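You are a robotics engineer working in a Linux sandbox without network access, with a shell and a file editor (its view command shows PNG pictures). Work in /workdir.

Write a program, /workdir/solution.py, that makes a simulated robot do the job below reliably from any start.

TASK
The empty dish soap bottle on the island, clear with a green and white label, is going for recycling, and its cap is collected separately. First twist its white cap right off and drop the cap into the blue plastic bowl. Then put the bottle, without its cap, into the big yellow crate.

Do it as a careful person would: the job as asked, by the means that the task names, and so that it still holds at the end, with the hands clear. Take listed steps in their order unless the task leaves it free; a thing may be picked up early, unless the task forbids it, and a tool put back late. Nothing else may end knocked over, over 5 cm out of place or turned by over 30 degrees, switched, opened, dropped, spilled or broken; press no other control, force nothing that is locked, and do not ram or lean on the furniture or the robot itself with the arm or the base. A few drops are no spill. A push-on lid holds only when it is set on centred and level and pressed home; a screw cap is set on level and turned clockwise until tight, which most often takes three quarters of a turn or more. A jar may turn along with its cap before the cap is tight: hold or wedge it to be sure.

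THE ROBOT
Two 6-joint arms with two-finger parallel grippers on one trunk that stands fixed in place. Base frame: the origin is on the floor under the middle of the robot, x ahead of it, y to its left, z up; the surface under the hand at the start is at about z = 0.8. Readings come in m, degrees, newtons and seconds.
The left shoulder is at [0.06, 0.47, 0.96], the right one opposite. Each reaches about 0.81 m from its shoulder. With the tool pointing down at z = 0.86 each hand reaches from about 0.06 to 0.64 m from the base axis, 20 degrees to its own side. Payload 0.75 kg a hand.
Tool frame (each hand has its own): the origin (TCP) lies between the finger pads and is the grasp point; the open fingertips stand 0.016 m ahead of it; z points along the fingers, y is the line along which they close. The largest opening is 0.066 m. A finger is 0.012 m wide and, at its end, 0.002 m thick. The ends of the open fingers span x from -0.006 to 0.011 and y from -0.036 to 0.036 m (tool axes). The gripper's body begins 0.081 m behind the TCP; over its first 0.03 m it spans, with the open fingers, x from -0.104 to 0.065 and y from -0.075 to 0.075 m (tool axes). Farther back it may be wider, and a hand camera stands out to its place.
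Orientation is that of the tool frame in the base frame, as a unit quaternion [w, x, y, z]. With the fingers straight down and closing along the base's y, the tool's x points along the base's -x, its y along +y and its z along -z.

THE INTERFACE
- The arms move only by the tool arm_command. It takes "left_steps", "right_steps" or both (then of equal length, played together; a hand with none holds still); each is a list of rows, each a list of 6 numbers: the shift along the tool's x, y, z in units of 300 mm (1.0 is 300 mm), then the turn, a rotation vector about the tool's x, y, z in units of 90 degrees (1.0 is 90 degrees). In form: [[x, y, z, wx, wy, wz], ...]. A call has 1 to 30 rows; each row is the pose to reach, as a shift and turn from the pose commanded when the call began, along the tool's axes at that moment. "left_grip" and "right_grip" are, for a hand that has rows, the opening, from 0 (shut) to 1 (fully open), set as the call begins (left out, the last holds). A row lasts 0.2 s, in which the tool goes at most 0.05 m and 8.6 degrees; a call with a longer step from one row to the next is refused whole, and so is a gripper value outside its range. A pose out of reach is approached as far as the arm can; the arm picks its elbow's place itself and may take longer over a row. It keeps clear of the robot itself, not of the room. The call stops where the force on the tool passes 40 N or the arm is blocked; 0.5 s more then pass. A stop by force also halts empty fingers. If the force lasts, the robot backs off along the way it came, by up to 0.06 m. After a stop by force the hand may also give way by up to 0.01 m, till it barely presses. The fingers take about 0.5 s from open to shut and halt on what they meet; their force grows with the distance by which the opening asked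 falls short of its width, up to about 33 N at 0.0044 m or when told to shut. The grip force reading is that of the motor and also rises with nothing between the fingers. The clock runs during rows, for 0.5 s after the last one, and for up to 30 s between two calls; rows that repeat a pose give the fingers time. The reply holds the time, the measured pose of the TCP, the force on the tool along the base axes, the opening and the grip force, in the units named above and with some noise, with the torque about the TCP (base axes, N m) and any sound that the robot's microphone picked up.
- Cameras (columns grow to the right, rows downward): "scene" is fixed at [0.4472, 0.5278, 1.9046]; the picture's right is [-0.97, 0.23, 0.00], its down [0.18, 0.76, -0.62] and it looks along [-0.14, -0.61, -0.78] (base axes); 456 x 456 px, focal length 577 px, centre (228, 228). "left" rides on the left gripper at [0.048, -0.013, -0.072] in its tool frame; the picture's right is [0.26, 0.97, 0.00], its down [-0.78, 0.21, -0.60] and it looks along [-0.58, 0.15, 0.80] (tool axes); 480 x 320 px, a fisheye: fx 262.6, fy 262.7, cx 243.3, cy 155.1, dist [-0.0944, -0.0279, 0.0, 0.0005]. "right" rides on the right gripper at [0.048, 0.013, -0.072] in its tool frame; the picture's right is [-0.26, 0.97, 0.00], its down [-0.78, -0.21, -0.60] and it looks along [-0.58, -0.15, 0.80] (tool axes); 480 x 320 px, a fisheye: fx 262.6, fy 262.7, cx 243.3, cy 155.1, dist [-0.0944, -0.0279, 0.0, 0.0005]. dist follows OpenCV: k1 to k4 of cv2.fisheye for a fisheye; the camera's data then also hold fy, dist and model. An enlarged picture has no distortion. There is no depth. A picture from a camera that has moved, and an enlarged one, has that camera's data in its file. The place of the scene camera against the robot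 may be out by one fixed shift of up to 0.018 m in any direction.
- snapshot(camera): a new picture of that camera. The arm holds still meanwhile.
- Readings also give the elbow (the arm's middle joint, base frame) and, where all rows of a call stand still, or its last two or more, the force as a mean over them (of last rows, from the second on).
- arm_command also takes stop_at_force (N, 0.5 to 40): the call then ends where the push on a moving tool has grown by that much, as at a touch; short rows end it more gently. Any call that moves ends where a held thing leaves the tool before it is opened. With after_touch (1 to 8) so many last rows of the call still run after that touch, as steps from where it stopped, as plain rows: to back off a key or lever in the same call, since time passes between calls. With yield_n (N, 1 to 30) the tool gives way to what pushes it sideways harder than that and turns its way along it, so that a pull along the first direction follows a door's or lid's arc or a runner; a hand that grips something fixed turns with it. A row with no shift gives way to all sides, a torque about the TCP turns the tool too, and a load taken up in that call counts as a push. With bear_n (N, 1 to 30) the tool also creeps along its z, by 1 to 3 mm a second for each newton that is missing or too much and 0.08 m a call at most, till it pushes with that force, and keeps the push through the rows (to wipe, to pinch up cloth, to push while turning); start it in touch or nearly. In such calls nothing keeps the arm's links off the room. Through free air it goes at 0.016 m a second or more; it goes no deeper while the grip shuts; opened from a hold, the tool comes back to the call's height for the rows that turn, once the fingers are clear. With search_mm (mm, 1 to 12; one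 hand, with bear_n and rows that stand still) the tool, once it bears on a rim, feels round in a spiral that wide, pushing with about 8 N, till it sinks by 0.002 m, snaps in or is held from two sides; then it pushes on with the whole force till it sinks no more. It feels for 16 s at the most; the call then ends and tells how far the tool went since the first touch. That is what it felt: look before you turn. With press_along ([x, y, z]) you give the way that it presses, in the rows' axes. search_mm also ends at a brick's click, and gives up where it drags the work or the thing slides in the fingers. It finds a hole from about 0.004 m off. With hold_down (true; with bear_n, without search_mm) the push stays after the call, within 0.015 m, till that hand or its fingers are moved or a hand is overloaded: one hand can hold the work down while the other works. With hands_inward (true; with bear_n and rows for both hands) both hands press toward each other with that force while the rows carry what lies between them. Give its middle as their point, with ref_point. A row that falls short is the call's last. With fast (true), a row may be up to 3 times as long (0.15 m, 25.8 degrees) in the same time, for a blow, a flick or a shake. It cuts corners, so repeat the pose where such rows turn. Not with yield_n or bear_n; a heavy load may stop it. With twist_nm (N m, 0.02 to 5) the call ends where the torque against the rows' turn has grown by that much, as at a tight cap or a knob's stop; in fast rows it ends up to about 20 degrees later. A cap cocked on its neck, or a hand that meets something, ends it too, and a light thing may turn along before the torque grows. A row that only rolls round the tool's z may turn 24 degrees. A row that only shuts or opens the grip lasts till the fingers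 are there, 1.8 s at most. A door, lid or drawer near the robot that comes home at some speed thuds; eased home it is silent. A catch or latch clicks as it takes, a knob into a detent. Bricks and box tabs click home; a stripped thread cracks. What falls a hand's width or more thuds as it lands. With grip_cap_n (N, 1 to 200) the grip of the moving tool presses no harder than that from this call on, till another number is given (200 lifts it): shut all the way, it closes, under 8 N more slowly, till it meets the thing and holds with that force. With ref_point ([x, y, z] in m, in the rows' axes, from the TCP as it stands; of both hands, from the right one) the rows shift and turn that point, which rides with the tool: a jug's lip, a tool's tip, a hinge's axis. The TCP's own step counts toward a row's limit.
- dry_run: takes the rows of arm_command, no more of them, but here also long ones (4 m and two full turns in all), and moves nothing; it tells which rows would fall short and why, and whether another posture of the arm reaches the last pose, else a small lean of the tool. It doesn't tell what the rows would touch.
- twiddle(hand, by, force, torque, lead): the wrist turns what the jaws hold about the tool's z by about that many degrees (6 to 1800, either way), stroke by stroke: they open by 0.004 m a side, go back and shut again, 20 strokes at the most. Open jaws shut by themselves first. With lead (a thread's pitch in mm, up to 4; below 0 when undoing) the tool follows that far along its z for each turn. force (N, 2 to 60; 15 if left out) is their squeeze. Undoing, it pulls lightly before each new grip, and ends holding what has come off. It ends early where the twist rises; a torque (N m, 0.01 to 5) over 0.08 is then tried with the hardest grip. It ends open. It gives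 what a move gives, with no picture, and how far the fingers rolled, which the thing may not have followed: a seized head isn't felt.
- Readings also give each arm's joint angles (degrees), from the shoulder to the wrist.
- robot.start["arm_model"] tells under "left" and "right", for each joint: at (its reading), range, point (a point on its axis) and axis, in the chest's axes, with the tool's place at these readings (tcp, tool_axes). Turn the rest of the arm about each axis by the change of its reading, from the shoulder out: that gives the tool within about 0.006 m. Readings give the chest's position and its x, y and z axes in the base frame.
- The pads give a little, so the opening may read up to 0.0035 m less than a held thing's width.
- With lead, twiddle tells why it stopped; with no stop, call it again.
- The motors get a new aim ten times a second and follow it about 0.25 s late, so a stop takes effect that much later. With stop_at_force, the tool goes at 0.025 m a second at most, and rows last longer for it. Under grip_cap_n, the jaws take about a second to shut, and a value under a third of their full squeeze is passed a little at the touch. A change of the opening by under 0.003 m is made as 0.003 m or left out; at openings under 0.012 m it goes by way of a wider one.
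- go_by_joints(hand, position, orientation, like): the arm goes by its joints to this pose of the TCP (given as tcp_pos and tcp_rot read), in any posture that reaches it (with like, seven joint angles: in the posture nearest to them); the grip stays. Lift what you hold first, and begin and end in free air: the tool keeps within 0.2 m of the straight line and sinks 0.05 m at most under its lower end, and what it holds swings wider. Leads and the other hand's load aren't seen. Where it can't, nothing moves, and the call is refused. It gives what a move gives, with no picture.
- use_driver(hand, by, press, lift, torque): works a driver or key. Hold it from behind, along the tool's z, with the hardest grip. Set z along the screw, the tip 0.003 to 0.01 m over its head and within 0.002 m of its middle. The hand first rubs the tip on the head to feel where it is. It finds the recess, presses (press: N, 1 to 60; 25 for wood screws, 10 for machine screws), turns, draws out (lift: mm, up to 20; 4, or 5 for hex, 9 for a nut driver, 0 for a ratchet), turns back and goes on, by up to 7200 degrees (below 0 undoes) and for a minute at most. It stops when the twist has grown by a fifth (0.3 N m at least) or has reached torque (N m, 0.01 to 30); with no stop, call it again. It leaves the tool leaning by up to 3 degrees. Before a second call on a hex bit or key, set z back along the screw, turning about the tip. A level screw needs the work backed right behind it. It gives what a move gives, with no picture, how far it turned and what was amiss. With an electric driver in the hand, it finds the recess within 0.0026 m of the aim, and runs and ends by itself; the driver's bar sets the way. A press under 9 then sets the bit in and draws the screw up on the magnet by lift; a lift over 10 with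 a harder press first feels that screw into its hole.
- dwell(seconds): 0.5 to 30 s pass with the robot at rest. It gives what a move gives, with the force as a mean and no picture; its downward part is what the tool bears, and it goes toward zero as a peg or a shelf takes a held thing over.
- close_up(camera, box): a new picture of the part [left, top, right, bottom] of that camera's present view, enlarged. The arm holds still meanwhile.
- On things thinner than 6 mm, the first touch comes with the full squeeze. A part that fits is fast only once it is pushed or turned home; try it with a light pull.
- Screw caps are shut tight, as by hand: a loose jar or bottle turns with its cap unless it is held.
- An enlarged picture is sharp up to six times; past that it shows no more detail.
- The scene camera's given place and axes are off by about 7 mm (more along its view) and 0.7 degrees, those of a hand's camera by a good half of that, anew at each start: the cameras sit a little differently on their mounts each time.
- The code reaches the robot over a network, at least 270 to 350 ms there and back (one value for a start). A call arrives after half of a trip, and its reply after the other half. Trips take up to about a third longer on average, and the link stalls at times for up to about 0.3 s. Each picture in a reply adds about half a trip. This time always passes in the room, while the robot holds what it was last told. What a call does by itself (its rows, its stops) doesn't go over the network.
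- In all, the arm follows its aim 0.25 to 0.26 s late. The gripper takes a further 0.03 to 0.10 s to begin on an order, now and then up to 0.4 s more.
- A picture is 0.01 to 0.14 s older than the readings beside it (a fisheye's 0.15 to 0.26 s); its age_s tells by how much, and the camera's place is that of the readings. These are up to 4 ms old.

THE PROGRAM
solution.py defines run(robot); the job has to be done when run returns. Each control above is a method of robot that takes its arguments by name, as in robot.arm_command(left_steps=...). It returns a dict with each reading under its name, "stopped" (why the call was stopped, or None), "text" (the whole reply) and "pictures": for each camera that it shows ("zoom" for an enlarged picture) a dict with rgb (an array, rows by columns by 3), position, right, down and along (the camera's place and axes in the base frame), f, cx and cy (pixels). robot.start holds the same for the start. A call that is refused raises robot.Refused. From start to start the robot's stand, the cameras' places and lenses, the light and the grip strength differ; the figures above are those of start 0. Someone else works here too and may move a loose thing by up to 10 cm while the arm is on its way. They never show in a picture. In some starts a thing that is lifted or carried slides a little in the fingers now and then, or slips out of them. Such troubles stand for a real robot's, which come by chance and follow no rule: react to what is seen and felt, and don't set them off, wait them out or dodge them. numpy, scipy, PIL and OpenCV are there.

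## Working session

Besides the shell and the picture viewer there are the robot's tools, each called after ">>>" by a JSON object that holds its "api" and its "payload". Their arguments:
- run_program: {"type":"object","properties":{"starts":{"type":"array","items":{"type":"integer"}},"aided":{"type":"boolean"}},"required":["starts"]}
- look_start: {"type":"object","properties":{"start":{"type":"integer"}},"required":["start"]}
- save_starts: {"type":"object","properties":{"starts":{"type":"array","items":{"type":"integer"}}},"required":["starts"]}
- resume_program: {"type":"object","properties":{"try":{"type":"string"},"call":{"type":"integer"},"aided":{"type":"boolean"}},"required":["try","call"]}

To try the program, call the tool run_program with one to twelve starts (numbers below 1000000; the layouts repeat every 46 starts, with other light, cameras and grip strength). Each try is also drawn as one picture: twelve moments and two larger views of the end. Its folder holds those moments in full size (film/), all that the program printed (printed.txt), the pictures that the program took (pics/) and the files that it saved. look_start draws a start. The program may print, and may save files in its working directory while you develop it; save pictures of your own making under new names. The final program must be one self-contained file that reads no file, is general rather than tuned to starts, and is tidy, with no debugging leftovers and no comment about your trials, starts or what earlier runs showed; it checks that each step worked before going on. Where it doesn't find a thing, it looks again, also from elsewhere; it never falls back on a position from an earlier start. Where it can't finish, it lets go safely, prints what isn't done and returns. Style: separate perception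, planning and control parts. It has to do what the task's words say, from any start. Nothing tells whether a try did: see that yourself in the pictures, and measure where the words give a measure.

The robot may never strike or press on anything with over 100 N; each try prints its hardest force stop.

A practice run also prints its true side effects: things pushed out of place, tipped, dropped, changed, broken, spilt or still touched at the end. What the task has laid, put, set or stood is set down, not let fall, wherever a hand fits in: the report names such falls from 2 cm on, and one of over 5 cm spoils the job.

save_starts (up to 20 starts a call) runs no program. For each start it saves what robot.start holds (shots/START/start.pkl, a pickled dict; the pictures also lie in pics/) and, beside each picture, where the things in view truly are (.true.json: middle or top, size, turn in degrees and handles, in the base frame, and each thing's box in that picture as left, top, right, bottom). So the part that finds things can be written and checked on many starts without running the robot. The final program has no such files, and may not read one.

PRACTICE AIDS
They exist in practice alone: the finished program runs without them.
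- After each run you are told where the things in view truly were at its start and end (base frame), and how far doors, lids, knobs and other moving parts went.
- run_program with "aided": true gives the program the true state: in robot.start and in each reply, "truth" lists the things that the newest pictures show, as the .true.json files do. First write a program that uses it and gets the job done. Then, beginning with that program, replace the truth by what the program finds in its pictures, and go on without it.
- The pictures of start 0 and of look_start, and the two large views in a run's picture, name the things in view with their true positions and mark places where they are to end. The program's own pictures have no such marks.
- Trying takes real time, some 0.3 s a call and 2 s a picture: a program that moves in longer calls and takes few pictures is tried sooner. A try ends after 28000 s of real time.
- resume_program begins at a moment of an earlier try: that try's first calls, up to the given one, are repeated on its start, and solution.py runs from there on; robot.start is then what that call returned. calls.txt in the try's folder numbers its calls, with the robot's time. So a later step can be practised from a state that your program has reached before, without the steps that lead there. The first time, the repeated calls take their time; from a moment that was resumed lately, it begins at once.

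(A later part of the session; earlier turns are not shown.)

View /workdir/pics/m0.png

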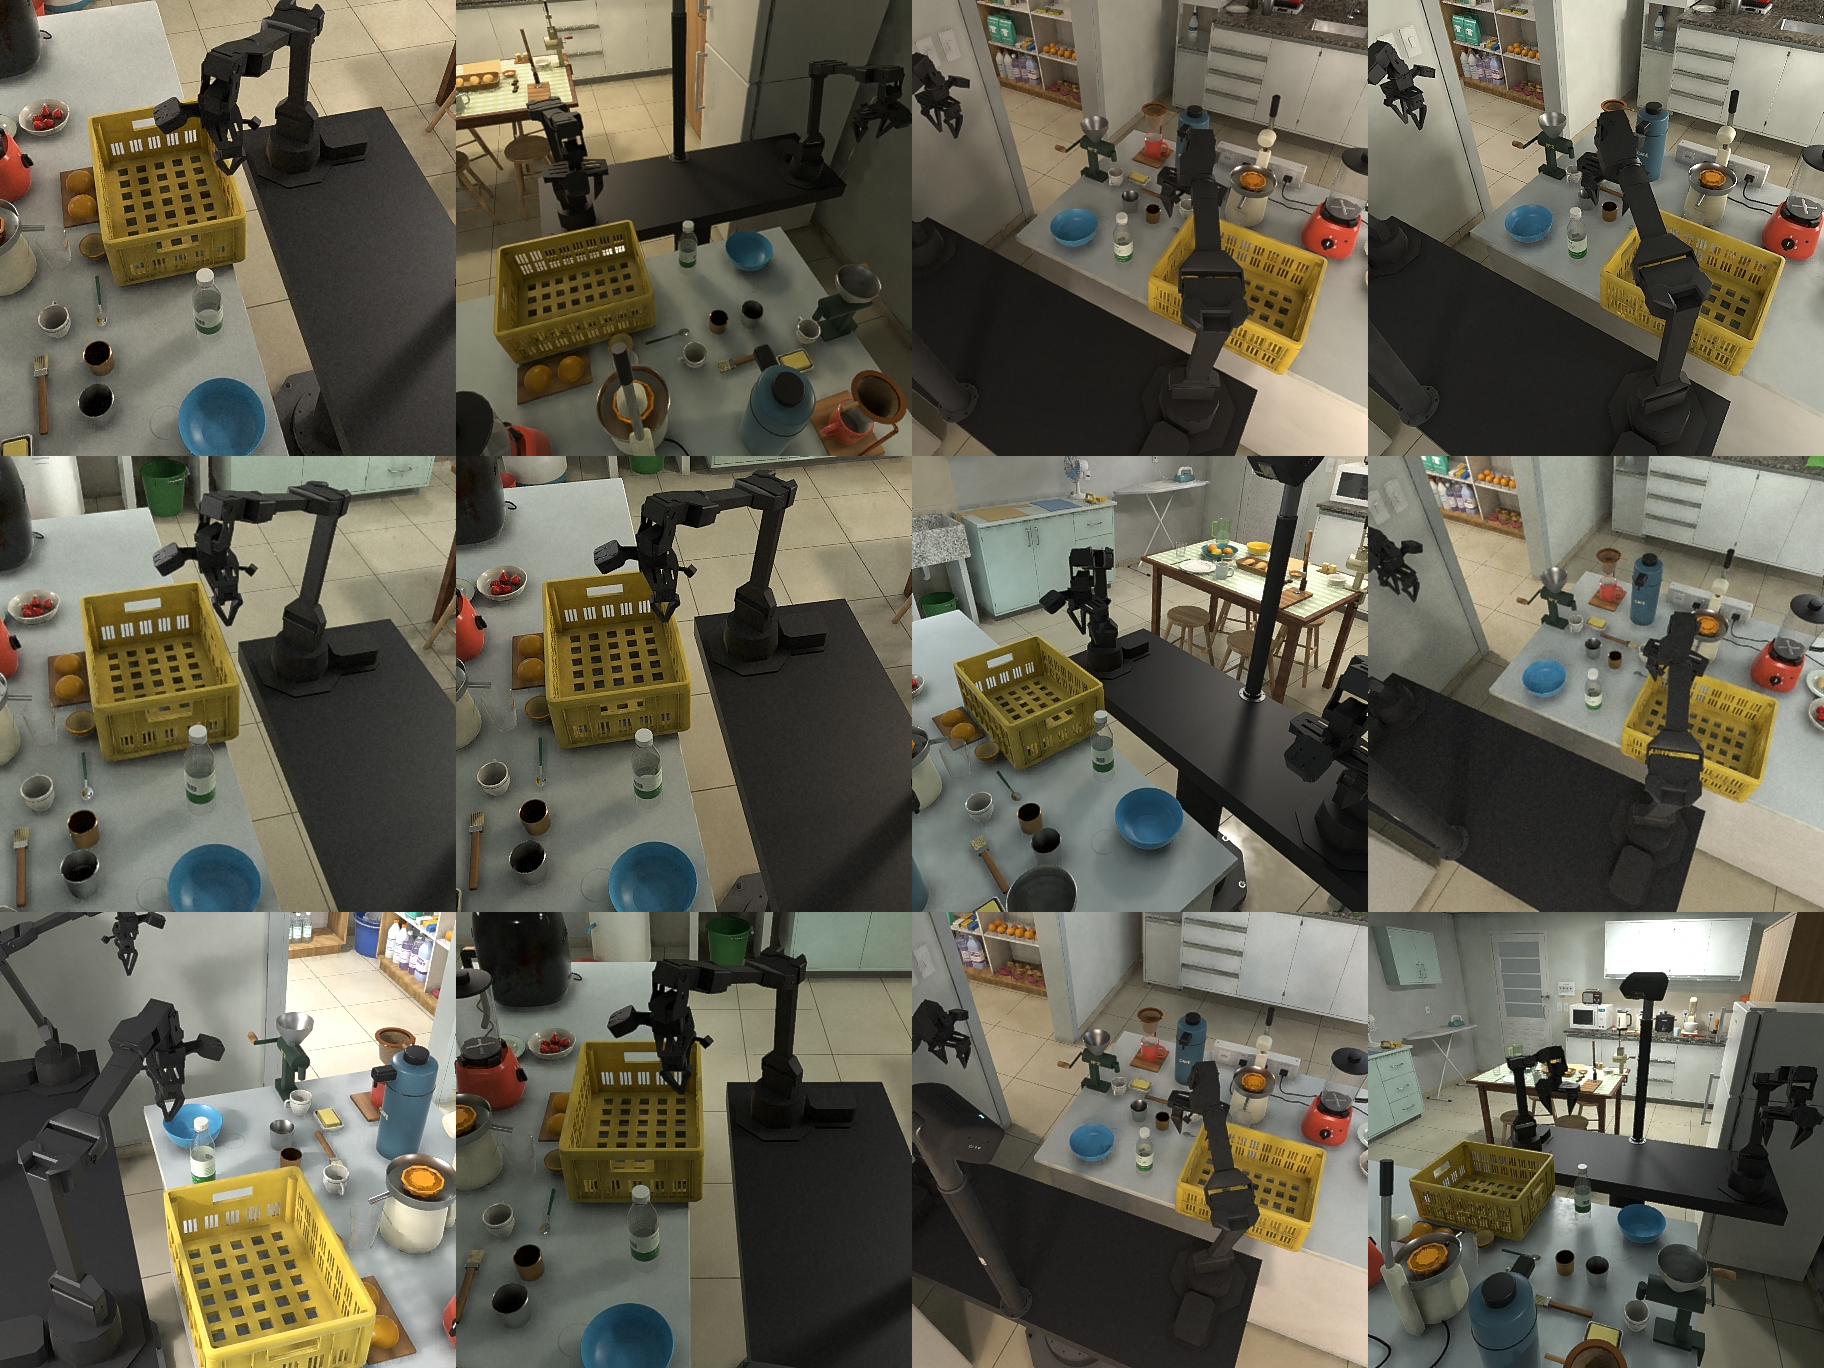

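View /workdir/pics/m1.png

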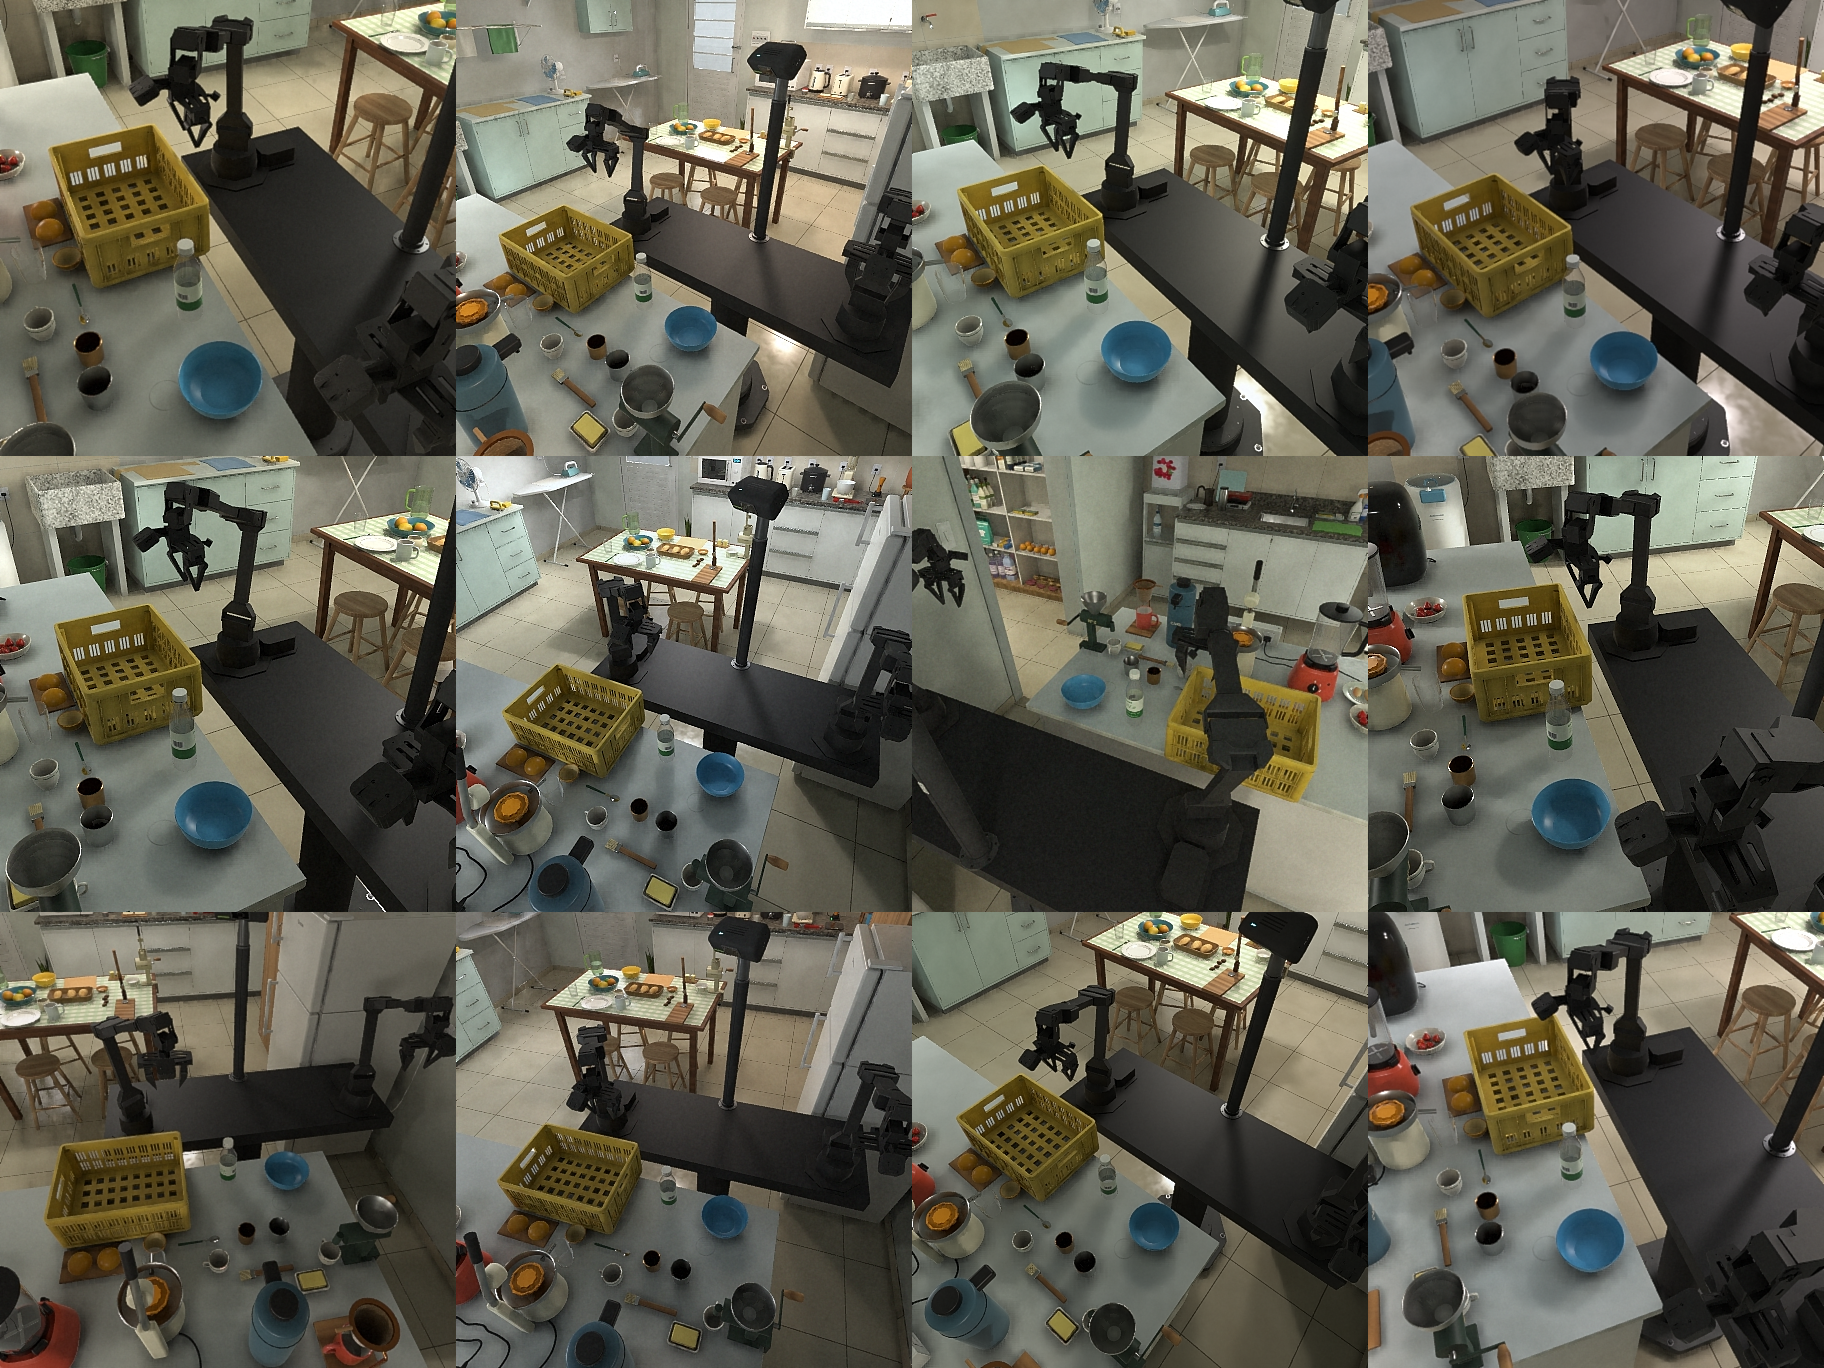

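View /workdir/pics/m2.png

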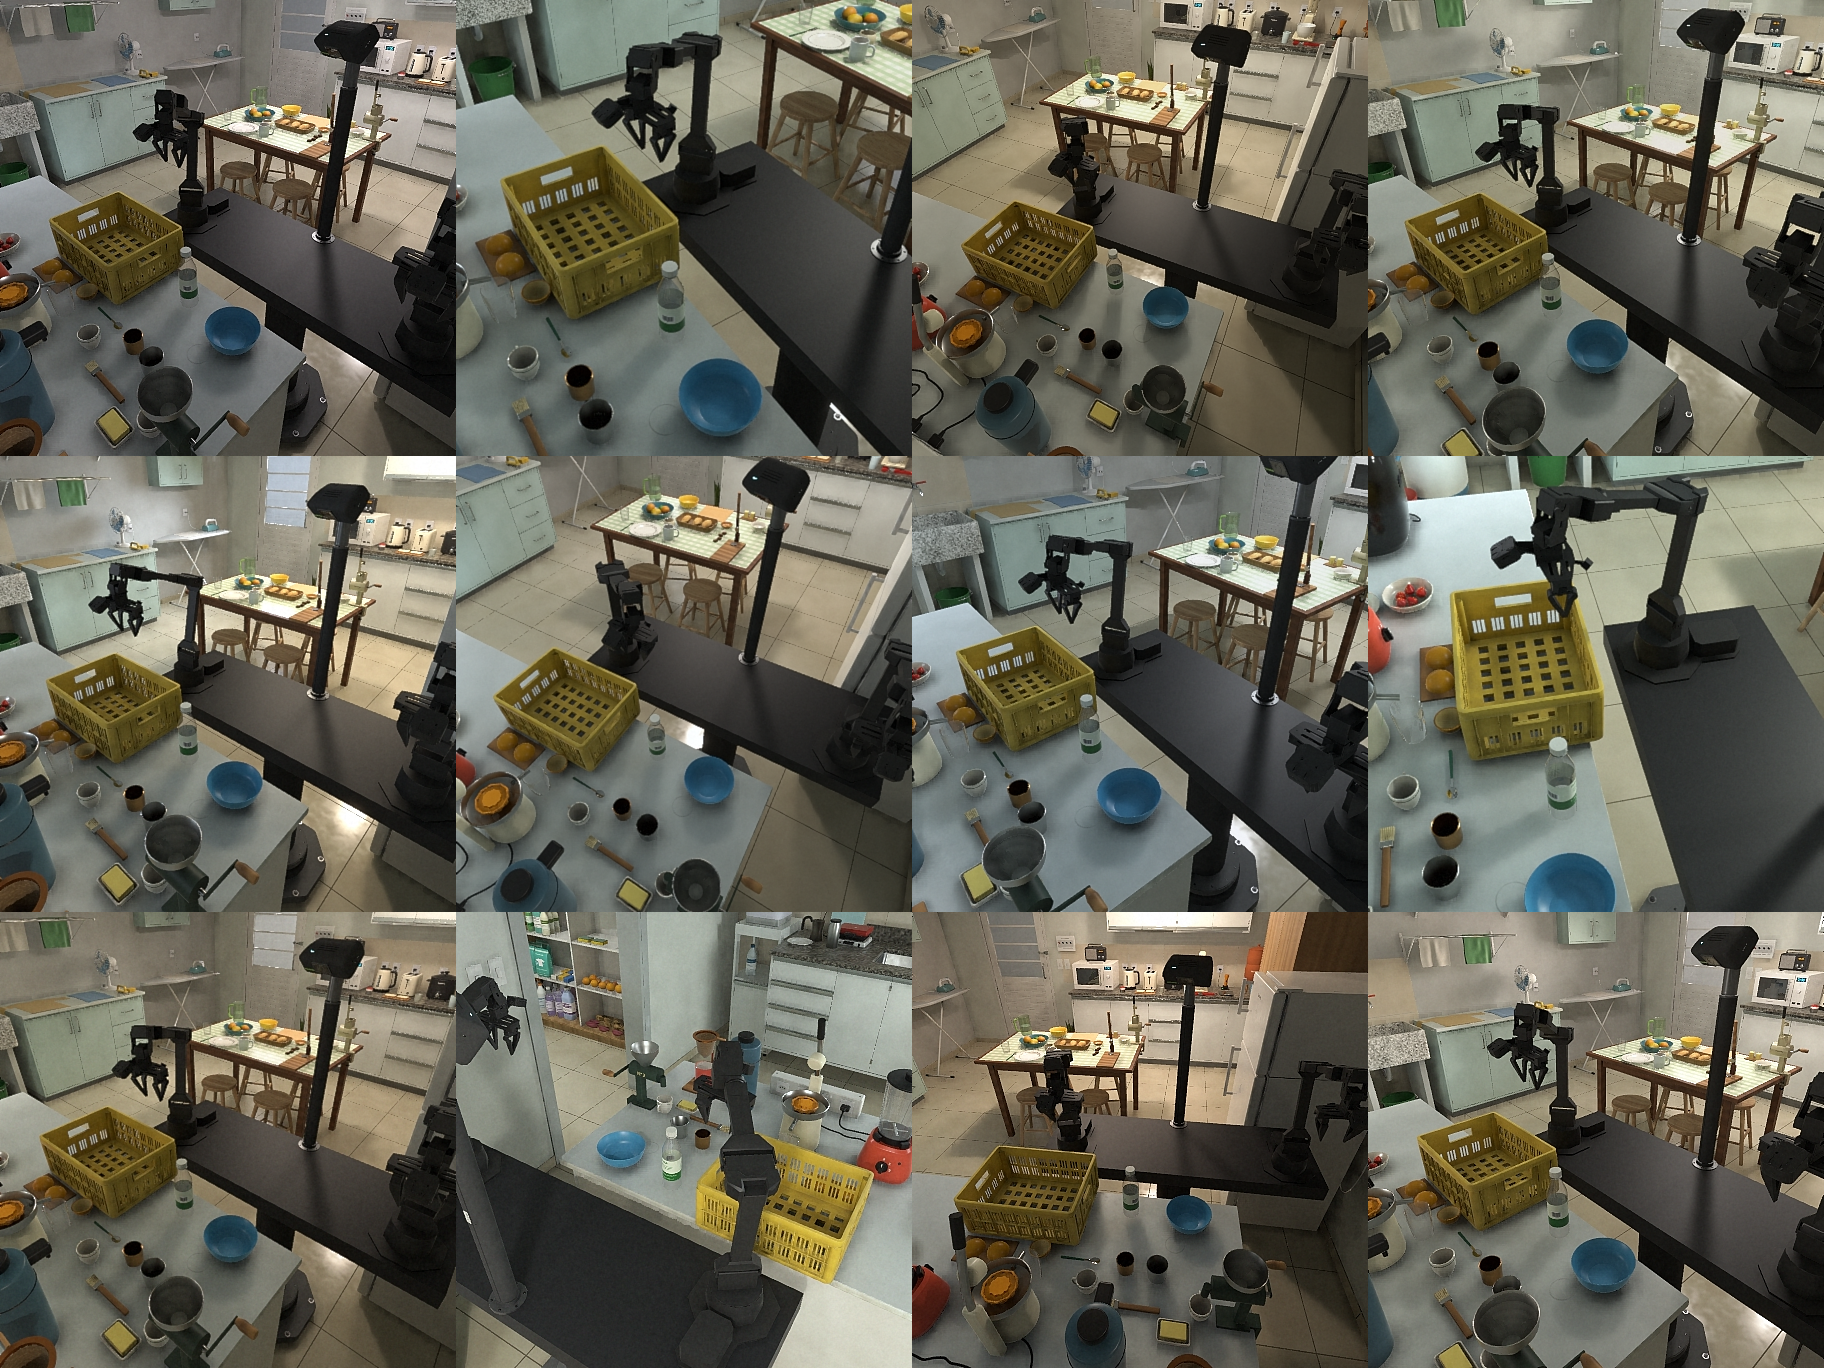

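```bash
cd /workdir; python3 -c "
from PIL import Image
W=Image.new('RGB',(480*4,320*4))
for k in range(16):
    W.paste(Image.open(f'shots/{k*2}/pics/000_right.png'),((k%4)*480,(k//4)*320))
W.save(f'pics/r0.png')
"
```

```text
(no output)
```

View /workdir/pics/r0.png

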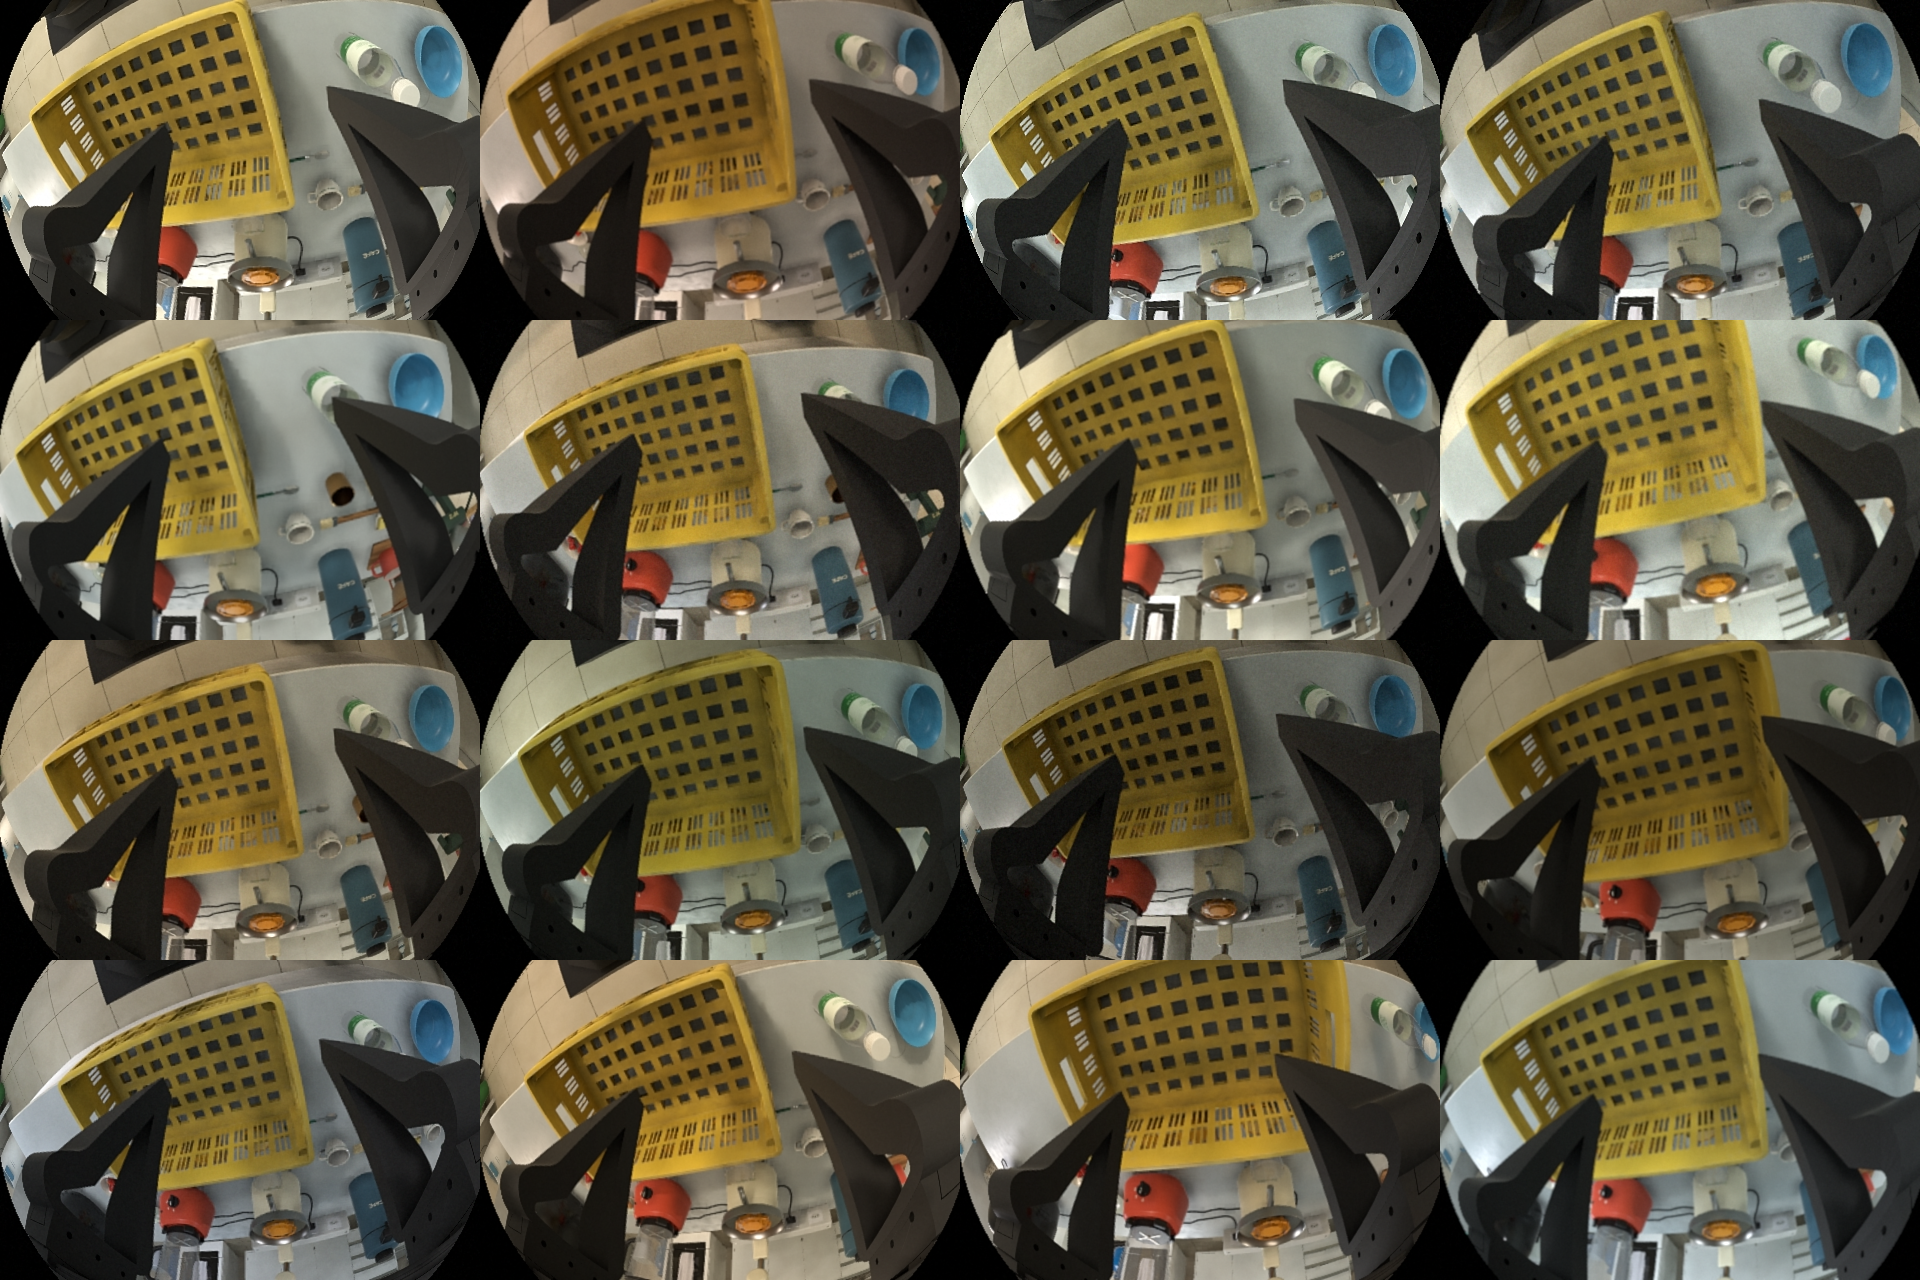

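```bash
mkdir -p /workdir/dev && cd /workdir && cat > dev/base.py <<'E'
import numpy as np, cv2, pickle, time
from scipy.spatial.transform import Rotation as Rot

def unit(v):
    v=np.asarray(v,float); return v/np.linalg.norm(v)
def qmat(q):
    return Rot.from_quat([q[1],q[2],q[3],q[0]]).as_matrix()
def frame(heading, pitch, roll=0.0):
    """heading deg (azimuth of tool z), pitch deg below horizontal, roll about tool z"""
    h,p=np.radians(heading),np.radians(pitch)
    z=np.array([np.cos(h)*np.cos(p),np.sin(h)*np.cos(p),-np.sin(p)])
    y=np.array([-np.sin(h),np.cos(h),0])
    R=np.column_stack([np.cross(y,z),y,z])
    return R@Rot.from_euler('z',roll,degrees=True).as_matrix()
SH={'left':np.array([0.06,0.47,0.96]),'right':np.array([0.06,-0.47,0.96])}
def ik(hand,p,R):
    w=np.asarray(p)-0.2*R[:,2]-SH[hand]
    az=np.arctan2(w[1],w[0]); r=np.hypot(w[0],w[1]); d=np.linalg.norm(w)
    L1,L2=0.3059,0.30
    if d>L1+L2: return None
    th=np.arctan2(r,w[2])
    a=th-np.arccos((L1*L1+d*d-L2*L2)/(2*L1*d)); f=th+np.arccos((L2*L2+d*d-L1*L1)/(2*L2*d))
    u=np.array([np.cos(az),np.sin(az),0]); e=SH[hand]+L1*(np.sin(a)*u+np.cos(a)*np.array([0,0,1]))
    fd=np.sin(f)*u+np.cos(f)*np.array([0,0,1])
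    side=np.array([-np.sin(az),np.cos(az),0]); dn=np.cross(side,fd)
    z=R[:,2]
    q6=np.degrees(np.arccos(np.clip(fd@z,-1,1))); q5=np.degrees(np.arctan2(z@side,z@dn))
    return dict(az=np.degrees(az),q2=np.degrees(a)-11.2,q4=np.degrees(f-a)+11.2,q5=q5,q6=q6,elbow=e,wrist=w+SH[hand],d=d)

class Bot:
    def __init__(s,robot):
        s.r=robot; s.o=robot.start; s.n=0; s.log=[]
    def pose(s,h):
        return np.array(s.o[h+'_tcp_pos']),qmat(s.o[h+'_tcp_rot'])
    def call(s,name,**kw):
        s.o=getattr(s.r,name)(**kw); s.n+=1
        s.log.append((name,kw,s.o))
        return s.o
    def rows(s,h,p,R,step=0.04,turn=7.5):
        p0,R0=s.pose(h)
        d=R0.T@(np.asarray(p)-p0); w=Rot.from_matrix(R0.T@R).as_rotvec(degrees=True)
        n=int(max(1,np.ceil(np.linalg.norm(d)/step),np.ceil(np.linalg.norm(w)/turn)))
        return [list(np.r_[d/0.3,w/90]*k/n) for k in range(1,n+1)]
    def move(s,h,p,R,grip=None,step=0.04,turn=7.5,**kw):
        rows=s.rows(h,p,R,step,turn)
        while len(rows)>30:
            s.call('arm_command',**{h+'_steps':rows[:20]},**kw); rows=s.rows(h,p,R,step,turn)
        if grip is not None: kw[h+'_grip']=grip
        s.call('arm_command',**{h+'_steps':rows},**kw)
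        s.rep(h,p,R)
        return s.o
    def rep(s,h,p=None,R=None):
        p1,R1=s.pose(h); o=s.o
        e='' if p is None else f"err {np.round((p1-p)*1000,1)} {np.round(Rot.from_matrix(R1@R.T).as_rotvec(degrees=True),1)}"
        print(s.n,f"t={o['t']}",h,p1,e,'F',o[h+'_wrist_force'],'M',o[h+'_moment'],'w',o[h+'_gripper_width'],o[h+'_grip_force'],'q',o[h+'_joint angles'],o['stopped'],list(o.get('pictures',{})))
    def save(s):
        pickle.dump(s.log,open('log.pkl','wb'))
def truth(o,name):
    t=o['truth']
    if isinstance(t,dict): 
        for v in t.values():
            if isinstance(v,dict): v=v.get('things',[])
            if isinstance(v,list):
                for x in v:
                    if x['name']==name: return x
    else:
        for x in t:
            if x['name']==name: return x
E
cat > dev/e1.py <<'E'
def box(pic,P,m):
    d=np.array(P)-pic['position']; z=d@pic['along']
    u=pic['cx']+pic['f']*(d@pic['right'])/z; v=pic['cy']+pic['f']*(d@pic['down'])/z; r=pic['f']*m/z
    return [int(max(0,u-r)),int(max(0,v-r)),int(min(456,u+r)),int(min(456,v+r))]
def run(robot):
    b=Bot(robot)
    print(robot.start['truth'])
    B=np.array(truth(robot.start,'dish soap bottle')['centre']); B[2]=0
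    sc=robot.start['pictures']['scene']
    o=b.call('close_up',camera='scene',box=box(sc,B+[0,0,0.91],0.13)); print(o['text']); print({k:v for k,v in o['pictures']['zoom'].items() if k!='rgb'})
    hd=np.degrees(np.arctan2(B[1]-0.47,B[0]-0.06))
    R=frame(hd,25)
    b.move('left',B+[0,0,1.15]-0.25*frame(hd,0)[:,2],frame(hd,40))
    print(b.o['text'])
    b.call('snapshot',camera='left'); print(b.o['text'])
    b.move('left',B+[0,0,0.93]-0.14*R[:,2],R)
    b.call('snapshot',camera='left')
    b.move('left',B+[0,0,0.93]-0.08*R[:,2],R)
    b.move('left',B+[0,0,0.93]-0.08*R[:,2],R)
    b.call('snapshot',camera='left')
    o=b.call('close_up',camera='left',box=[120,20,360,260]); print(o['text']); print({k:v for k,v in o['pictures']['zoom'].items() if k!='rgb'})
    hr=np.degrees(np.arctan2(B[1]+0.47,B[0]-0.06))
    b.move('right',B+[-0.03,-0.04,1.10],frame(hr,90))
    b.call('snapshot',camera='right')
    b.move('right',B+[0,0,1.055],frame(hr,90))
    b.move('right',B+[0,0,1.055],frame(hr,90))
    b.call('snapshot',camera='right')
    b.call('snapshot',camera='left')
    b.call('snapshot',camera='scene')
    b.call('close_up',camera='scene',box=box(sc,B+[0,0,1.0],0.25))
    b.save()
E
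cat dev/base.py dev/e1.py > solution.py
python3 - <<'E'
exec(open('/workdir/dev/base.py').read())
for by in (-0.05,-0.1,-0.15):
    B=np.array([0.37,by,0])
    hd=np.degrees(np.arctan2(B[1]-0.47,B[0]-0.06))
    for pit in (0,15,25,35,45):
        print(by,pit,ik('left',B+[0,0,0.92],frame(hd,pit)))
    print(ik('right',B+[0,0,1.008],frame(0,90)))
E
```

```text
-0.05 0 {'az': np.float64(-59.19855402386317), 'q2': np.float64(37.29314902473297), 'q4': np.float64(106.712624511952), 'q5': np.float64(-180.0), 'q6': np.float64(54.00577353668496), 'elbow': array([0.17730442, 0.2732313 , 1.16272287]), 'wrist': array([0.26758709, 0.12178939, 0.92      ]), 'd': np.float64(0.407361051301367)}
-0.05 15 {'az': np.float64(-59.19855402386317), 'q2': np.float64(30.653504149347814), 'q4': np.float64(105.42486947895799), 'q5': np.float64(-180.0), 'q6': np.float64(31.078373628305783), 'elbow': array([0.16451501, 0.2946845 , 1.18785061]), 'wrist': array([0.27107673, 0.11593581, 0.97176381]), 'd': np.float64(0.4123750964705622)}
-0.05 25 {'az': np.float64(-59.19855402386317), 'q2': np.float64(28.104167907670817), 'q4': np.float64(101.73239992705439), 'q5': np.float64(-180.0), 'q6': np.float64(14.836567834725216), 'elbow': array([0.15922194, 0.30356319, 1.19670363]), 'wrist': array([0.27718238, 0.10569407, 1.00452365]), 'd': np.float64(0.42646143635395334)}
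-0.05 35 {'az': np.float64(-59.19855402386317), 'q2': np.float64(27.3594355552753), 'q4': np.float64(95.89031582243071), 'q5': np.float64(1.1332845011698024e-14), 'q6': np.float64(1.750248622293993), 'elbow': array([0.15763814, 0.30621989, 1.19920217]), 'wrist': array([0.28610826, 0.09072163, 1.03471529]), 'd': np.float64(0.4478385834467355)}
-0.05 45 {'az': np.float64(-59.19855402386317), 'q2': np.float64(28.52253752117173), 'q4': np.float64(87.97783477229866), 'q5': np.float64(1.0044863645353763e-15), 'q6': np.float64(18.49962770652962), 'elbow': array([0.16010434, 0.30208305, 1.19528244]), 'wrist': array([0.29758314, 0.07147345, 1.06142136]), 'd': np.float64(0.47492678715459213)}
{'az': np.float64(53.569141879837645), 'q2': np.float64(36.086462128085), 'q4': np.float64(46.155333459660255), 'q5': np.float64(-2.8488075522744874e-15), 'q6': np.float64(97.75820441225474), 'elbow': array([ 0.19347505, -0.28916284,  1.16750216]), 'wrist': array([ 0.37 , -0.05 ,  1.208]), 'd': np.float64(0.5779307917043355)}
-0.1 0 {'az': np.float64(-61.460014812040036), 'q2': np.float64(42.44151564726347), 'q4': np.float64(95.10520172259251), 'q5': np.float64(180.0), 'q6': np.float64(47.54671736985598), 'elbow': array([0.17769839, 0.25358683, 1.14134838]), 'wrist': array([0.27444561, 0.07569678, 0.92      ]), 'd': np.float64(0.4506239550222187)}
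-0.1 15 {'az': np.float64(-61.460014812040036), 'q2': np.float64(36.59641417705366), 'q4': np.float64(93.62669295823414), 'q5': np.float64(180.0), 'q6': np.float64(25.223107135287787), 'elbow': array([0.16826277, 0.27093619, 1.16549351]), 'wrist': array([0.27770155, 0.06971006, 0.97176381]), 'd': np.float64(0.4558117909379411)}
-0.1 25 {'az': np.float64(-61.460014812040036), 'q2': np.float64(34.637010488593575), 'q4': np.float64(89.55662455016704), 'q5': np.float64(-180.0), 'q6': np.float64(9.193635038760576), 'elbow': array([0.16484259, 0.27722491, 1.1731211 ]), 'wrist': array([0.28339831, 0.05923536, 1.00452365]), 'd': np.float64(0.46969857463420456)}
-0.1 35 {'az': np.float64(-61.460014812040036), 'q2': np.float64(34.533628080290356), 'q4': np.float64(83.02599412288849), 'q5': np.float64(9.539193684193698e-15), 'q6': np.float64(7.440377796821159), 'elbow': array([0.1646587 , 0.27756304, 1.1735167 ]), 'wrist': array([0.29172643, 0.04392238, 1.03471529]), 'd': np.float64(0.4907358269372423)}
-0.1 45 {'az': np.float64(-61.460014812040036), 'q2': np.float64(36.48853921849597), 'q4': np.float64(73.89654796797262), 'q5': np.float64(-2.0625346501404318e-15), 'q6': np.float64(24.6149128135314), 'elbow': array([0.16807773, 0.27127643, 1.16591978]), 'wrist': array([0.30243284, 0.02423638, 1.06142136]), 'd': np.float64(0.5174603130190216)}
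{'az': np.float64(50.042451069170916), 'q2': np.float64(25.476411397363574), 'q4': np.float64(64.01525624082477), 'q5': np.float64(-2.689331536812684e-15), 'q6': np.float64(90.50833236181165), 'elbow': array([ 0.17734162, -0.32994709,  1.20533841]), 'wrist': array([ 0.37 , -0.1  ,  1.208]), 'd': np.float64(0.5426822274591273)}
-0.15 0 {'az': np.float64(-63.43494882292202), 'q2': np.float64(48.578873767012155), 'q4': np.float64(81.70468597776349), 'q5': np.float64(179.99999999999997), 'q6': np.float64(40.28355974477564), 'elbow': array([0.17820969, 0.23358062, 1.11397127]), 'wrist': array([0.28055728, 0.02888544, 0.92      ]), 'd': np.float64(0.49480053636796517)}
-0.15 15 {'az': np.float64(-63.43494882292201), 'q2': np.float64(43.46506708756422), 'q4': np.float64(79.93740307145069), 'q5': np.float64(180.0), 'q6': np.float64(18.40247015901491), 'elbow': array([0.17160156, 0.24679689, 1.13691883]), 'wrist': array([0.28360497, 0.02279006, 0.97176381]), 'd': np.float64(0.5001342769562374)}
-0.15 25 {'az': np.float64(-63.43494882292202), 'q2': np.float64(42.179691593811384), 'q4': np.float64(75.1963545236121), 'q5': np.float64(179.99999999999972), 'q6': np.float64(2.3760461174234146), 'elbow': array([0.16979863, 0.25040274, 1.14247222]), 'wrist': array([0.28893737, 0.01212527, 1.00452365]), 'd': np.float64(0.5138520663465129)}
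-0.15 35 {'az': np.float64(-63.43494882292202), 'q2': np.float64(42.98569061789314), 'q4': np.float64(67.35596370850578), 'q5': np.float64(5.3422559086706e-14), 'q6': np.float64(14.658345673601081), 'elbow': array([0.17093568, 0.24812864, 1.13900051]), 'wrist': array([ 0.29673281, -0.00346563,  1.03471529]), 'd': np.float64(0.5345975119714441)}
-0.15 45 {'az': np.float64(-63.43494882292201), 'q2': np.float64(46.415681089305465), 'q4': np.float64(55.59288267319674), 'q5': np.float64(4.011550711442744e-15), 'q6': np.float64(32.9914362374978), 'elbow': array([0.17552635, 0.23894731, 1.12383872]), 'wrist': array([ 0.30675445, -0.02350889,  1.06142136]), 'd': np.float64(0.561003633295343)}
{'az': np.float64(45.90938044919914), 'q2': np.float64(17.360515477451784), 'q4': np.float64(76.59141178984726), 'q5': np.float64(-2.5258473171626396e-15), 'q6': np.float64(86.04807273270096), 'elbow': array([ 0.16175777, -0.36495972,  1.22867584]), 'wrist': array([ 0.37 , -0.15 ,  1.208]), 'd': np.float64(0.5099058736668954)}
```

>>> {"api": "run_program", "payload": {"starts": [6], "aided": true}}

```text
start 6: the program crashed; ended at 1 s after 1 calls; force stops 0; side effects: none; picture: runs/004_start6/film.png
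truly, at the start (base frame, m): dish soap bottle middle [0.37, -0.05, 0.906], turned -90.0 degrees; recycling crate middle [0.4, -0.4, 0.885], turned -90.0 degrees; dish soap bottle cap middle [0.37, -0.05, 1.008], turned -90.0 degrees; coffee mill crank middle [0.642, 0.378, 0.95], turned to 0.0 degrees (shut 0.0, open 360.0)
truly, at the end (base frame, m): dish soap bottle middle [0.37, -0.05, 0.906], turned -90.0 degrees; recycling crate middle [0.4, -0.4, 0.885], turned -90.0 degrees; dish soap bottle cap middle [0.37, -0.05, 1.008], turned -90.0 degrees; coffee mill crank middle [0.642, 0.378, 0.95], turned to 0.0 degrees (shut 0.0, open 360.0)
truly, parts that move: coffee mill crank turns from 0 (shut) to 360 (open) degrees: 0 at the start, 0 to 0 on the way, 0 at the end
[{'name': 'dish soap bottle', 'centre': [0.37, -0.05, 0.906], 'size': [0.058, 0.058, 0.213], 'yaw': -90.0, 'tilt': 0, 'foot_top_z': [0.8, 1.013]}, {'name': 'recycling crate', 'centre': [0.4, -0.4, 0.885], 'size': [0.4, 0.3, 0.17], 'yaw': -90.0, 'tilt': 0, 'foot_top_z': [0.8, 0.97], 'handles': [[0.4, -0.205, 0.955], [0.4, -0.595, 0.955]]}, {'name': 'dish soap bottle cap', 'centre': [0.37, -0.05, 1.008], 'size': [0.032, 0.032, 0.016], 'yaw': -90.0, 'tilt': 0, 'foot_top_z': [1.0, 1.016]}, {'name': 'coffee mill crank', 'centre': [0.642, 0.378, 0.95], 'handles': [[0.625, 0.39, 0.95]], 'moves': 'turns', 'axis': [0.0, -1.0, 0.0], 'pivot': [0.71, 0.342, 0.95], 'now': 0.0, 'shut_open': [0.0, 360.0]}]
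4.56 times; it has an f, cx and cy of its own
{'position': array([0.8125, 0.6193, 1.6698]), 'right': array([-0.7672,  0.6414,  0.    ]), 'down': array([ 0.3667,  0.4386, -0.8205]), 'along': array([-0.5263, -0.6295, -0.5716]), 'f': 1908.0, 'cx': 387.6, 'cy': -63.8, 'age_s': 0.072}
Traceback (most recent call last):
  File "solution.py", line 81, in run
    b.move('left',B+[0,0,1.15]-0.25*frame(hd,0)[:,2],frame(hd,40))
    ~~~~~~^^^^^^^^^^^^^^^^^^^^^^^^^^^^^^^^^^^^^^^^^^^^^^^^^^^^^^^^
  File "solution.py", line 45, in move
    rows=s.rows(h,p,R,step,turn)
  File "solution.py", line 40, in rows
    p0,R0=s.pose(h)
          ~~~~~~^^^
  File "solution.py", line 34, in pose
    return np.array(s.o[h+'_tcp_pos']),qmat(s.o[h+'_tcp_rot'])
                    ~~~^^^^^^^^^^^^^^
KeyError: 'left_tcp_pos'
```

```bash
cd /workdir && python3 - <<'E'
s=open('dev/base.py').read()
s=s.replace("""        s.o=getattr(s.r,name)(**kw); s.n+=1
        s.log.append((name,kw,s.o))
        return s.o""","""        o=getattr(s.r,name)(**kw); s.n+=1
        s.log.append((name,kw,o))
        if 'left_tcp_pos' in o: s.o=o
        return o""")
open('dev/base.py','w').write(s)
s=open('dev/e1.py').read()
s=s.replace("R=frame(hd,25)","R=frame(hd,15)").replace("0.93]","0.94]").replace("    print(robot.start['truth'])\n","")
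s=s.replace("b.call('snapshot',camera='left'); print(b.o['text'])","o=b.call('snapshot',camera='left'); print(o['text'],list(o))")
open('dev/e1.py','w').write(s)
E
cat dev/base.py dev/e1.py > solution.py
```

```text
(no output)
```

>>> {"api": "run_program", "payload": {"starts": [6], "aided": true}}

```text
start 6: the program ran to its end; ended at 18 s after 17 calls; force stops 0; side effects: none; picture: runs/005_start6/film.png
truly, at the start (base frame, m): dish soap bottle middle [0.37, -0.05, 0.906], turned -90.0 degrees; recycling crate middle [0.4, -0.4, 0.885], turned -90.0 degrees; dish soap bottle cap middle [0.37, -0.05, 1.008], turned -90.0 degrees; coffee mill crank middle [0.642, 0.378, 0.95], turned to 0.0 degrees (shut 0.0, open 360.0)
truly, at the end (base frame, m): dish soap bottle middle [0.37, -0.05, 0.906], turned -90.0 degrees; recycling crate middle [0.4, -0.4, 0.885], turned -90.0 degrees; dish soap bottle cap middle [0.37, -0.05, 1.008], turned -90.0 degrees; plastic bowl middle [0.39, 0.16, 0.83], turned -90.0 degrees; ground coffee tin middle [0.6, -0.03, 0.825], turned -90.0 degrees; coffee bean cup middle [0.61, 0.07, 0.83], turned -90.0 degrees; teaspoon middle [0.59, -0.181, 0.802], turned 0.0 degrees; coffee cup middle [0.68, -0.139, 0.828], turned -90.0 degrees; squeezed orange peel middle [0.585, -0.315, 0.816], turned -90.0 degrees; pastry brush middle [0.72, 0.009, 0.806], turned -90.0 degrees; grounds cup middle [0.701, 0.198, 0.828], turned 180.0 degrees; juice glass middle [0.668, -0.31, 0.848], turned -90.0 degrees
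truly, parts that move: coffee mill crank turns from 0 (shut) to 360 (open) degrees: 0 at the start, 0 to 0 on the way, 0 at the end
4386, -0.8205]), 'along': array([-0.5263, -0.6295, -0.5716]), 'f': 1908.0, 'cx': 387.6, 'cy': -63.8, 'age_s': 0.072}
2 t=3.5 left [0.2405 0.1673 1.153 ] err [-1.5  2.6  3. ] [ 0.1 -0.5  0.3] F [1.2, -0.4, 7.5] M [0.21, 0.23, 0.03] w 0.066 0.0 q [59.8, -30.1, 0.0, 114.0, -1.4, 46.1, 1.2] None []
t: 3.5
left_tcp_pos: [0.2405, 0.1673, 1.153]
left_tcp_rot: [0.371, 0.447, 0.788, -0.205]
left_wrist_force: [1.2, -0.4, 7.5]
left_moment: [0.21, 0.23, 0.03]
left_gripper_width: 0.066
left_grip_force: 0.0
left_joint angles: [59.8, -30.1, 0.0, 114.0, -1.4, 46.1, 1.2]
left_elbow: [0.0101, 0.555, 1.2489]
right_tcp_pos: [0.302, -0.1849, 1.1569]
right_tcp_rot: [-0.003, -0.001, 1.0, -0.004]
right_wrist_force: [1.1, 1.7, 1.6]
right_moment: [0.01, 0.01, 0.0]
right_gripper_width: 0.066
right_grip_force: 0.1
right_joint angles: [49.6, 7.0, 0.0, 62.3, 0.1, 111.4, 49.5]
right_elbow: [0.1219, -0.397, 1.251]
left joints allow a turn about the tool's z of: [170.0, -170.0]
chest position: [0.0, -0.0, 0.9601]
chest axes: [[1.0, 0.0, 0.0], [0.0, 1.0, 0.0], [0.0, 0.0, 1.0]]
taken ['stopped', 'text', 'taken', 'truth', 'pictures']
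4 t=6.3 left [0.2988 0.0647 0.976 ] err [-2.  -1.5 -0.2] [ 0.7  0.2 -0.4] F [2.1, -1.6, 6.2] M [0.21, 0.02, -0.08] w 0.066 0.0 q [59.6, 4.0, 0.0, 134.8, 0.3, -33.1, -0.5] None []
6 t=8.1 left [0.3293 0.0201 0.9553] err [-1.1  3.7 -5.4] [ 0.1  0.1 -0.1] F [-7.7, 11.6, 2.4] M [-0.25, -0.27, -0.11] w 0.066 0.0 q [59.0, 15.0, 0.0, 124.1, -0.6, -34.0, 0.4] None []
7 t=9.2 left [0.3331 0.0159 0.9579] err [ 2.7 -0.5 -2.8] [0.1 0.4 0.1] F [-6.1, 11.9, 0.8] M [-0.28, -0.19, -0.08] w 0.066 0.1 q [58.9, 15.3, 0.0, 122.7, -0.3, -32.7, 0.4] None []
1.53 times; it has an f, cx and cy of its own
{'position': array([0.2795, 0.0793, 0.9307]), 'right': array([ 0.7937,  0.554 , -0.251 ]), 'down': array([-0.012 ,  0.4267,  0.9043]), 'along': array([ 0.6081, -0.7148,  0.3455]), 'f': 403.0, 'cx': 248.4, 'cy': 277.8, 'age_s': 0.204}
10 t=12.8 right [ 0.3404 -0.0936  1.1029] err [ 0.4 -3.6  2.9] [ 0.2 -0.1 -0.6] F [-15.9, -21.1, -15.1] M [0.28, -0.2, 0.0] w 0.066 0.0 q [53.3, 26.2, 0.0, 44.4, 0.1, 109.2, 0.2] None []
12 t=14.6 right [ 0.3697 -0.0479  1.0557] err [-0.3  2.1  0.7] [-0.1  0.1  0.2] F [-16.0, -23.2, -13.2] M [0.32, -0.12, -0.02] w 0.066 0.0 q [53.7, 42.5, 0.0, 25.1, 0.1, 112.5, -0.1] None []
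13 t=15.7 right [ 0.37   -0.0467  1.0504] err [ 0.   3.3 -4.6] [-0.3  0.3  0.3] F [9.1, 11.4, 8.7] M [-0.27, 0.29, 0.0] w 0.066 0.1 q [53.7, 42.8, 0.0, 25.6, 0.1, 112.1, -0.2] None []
```

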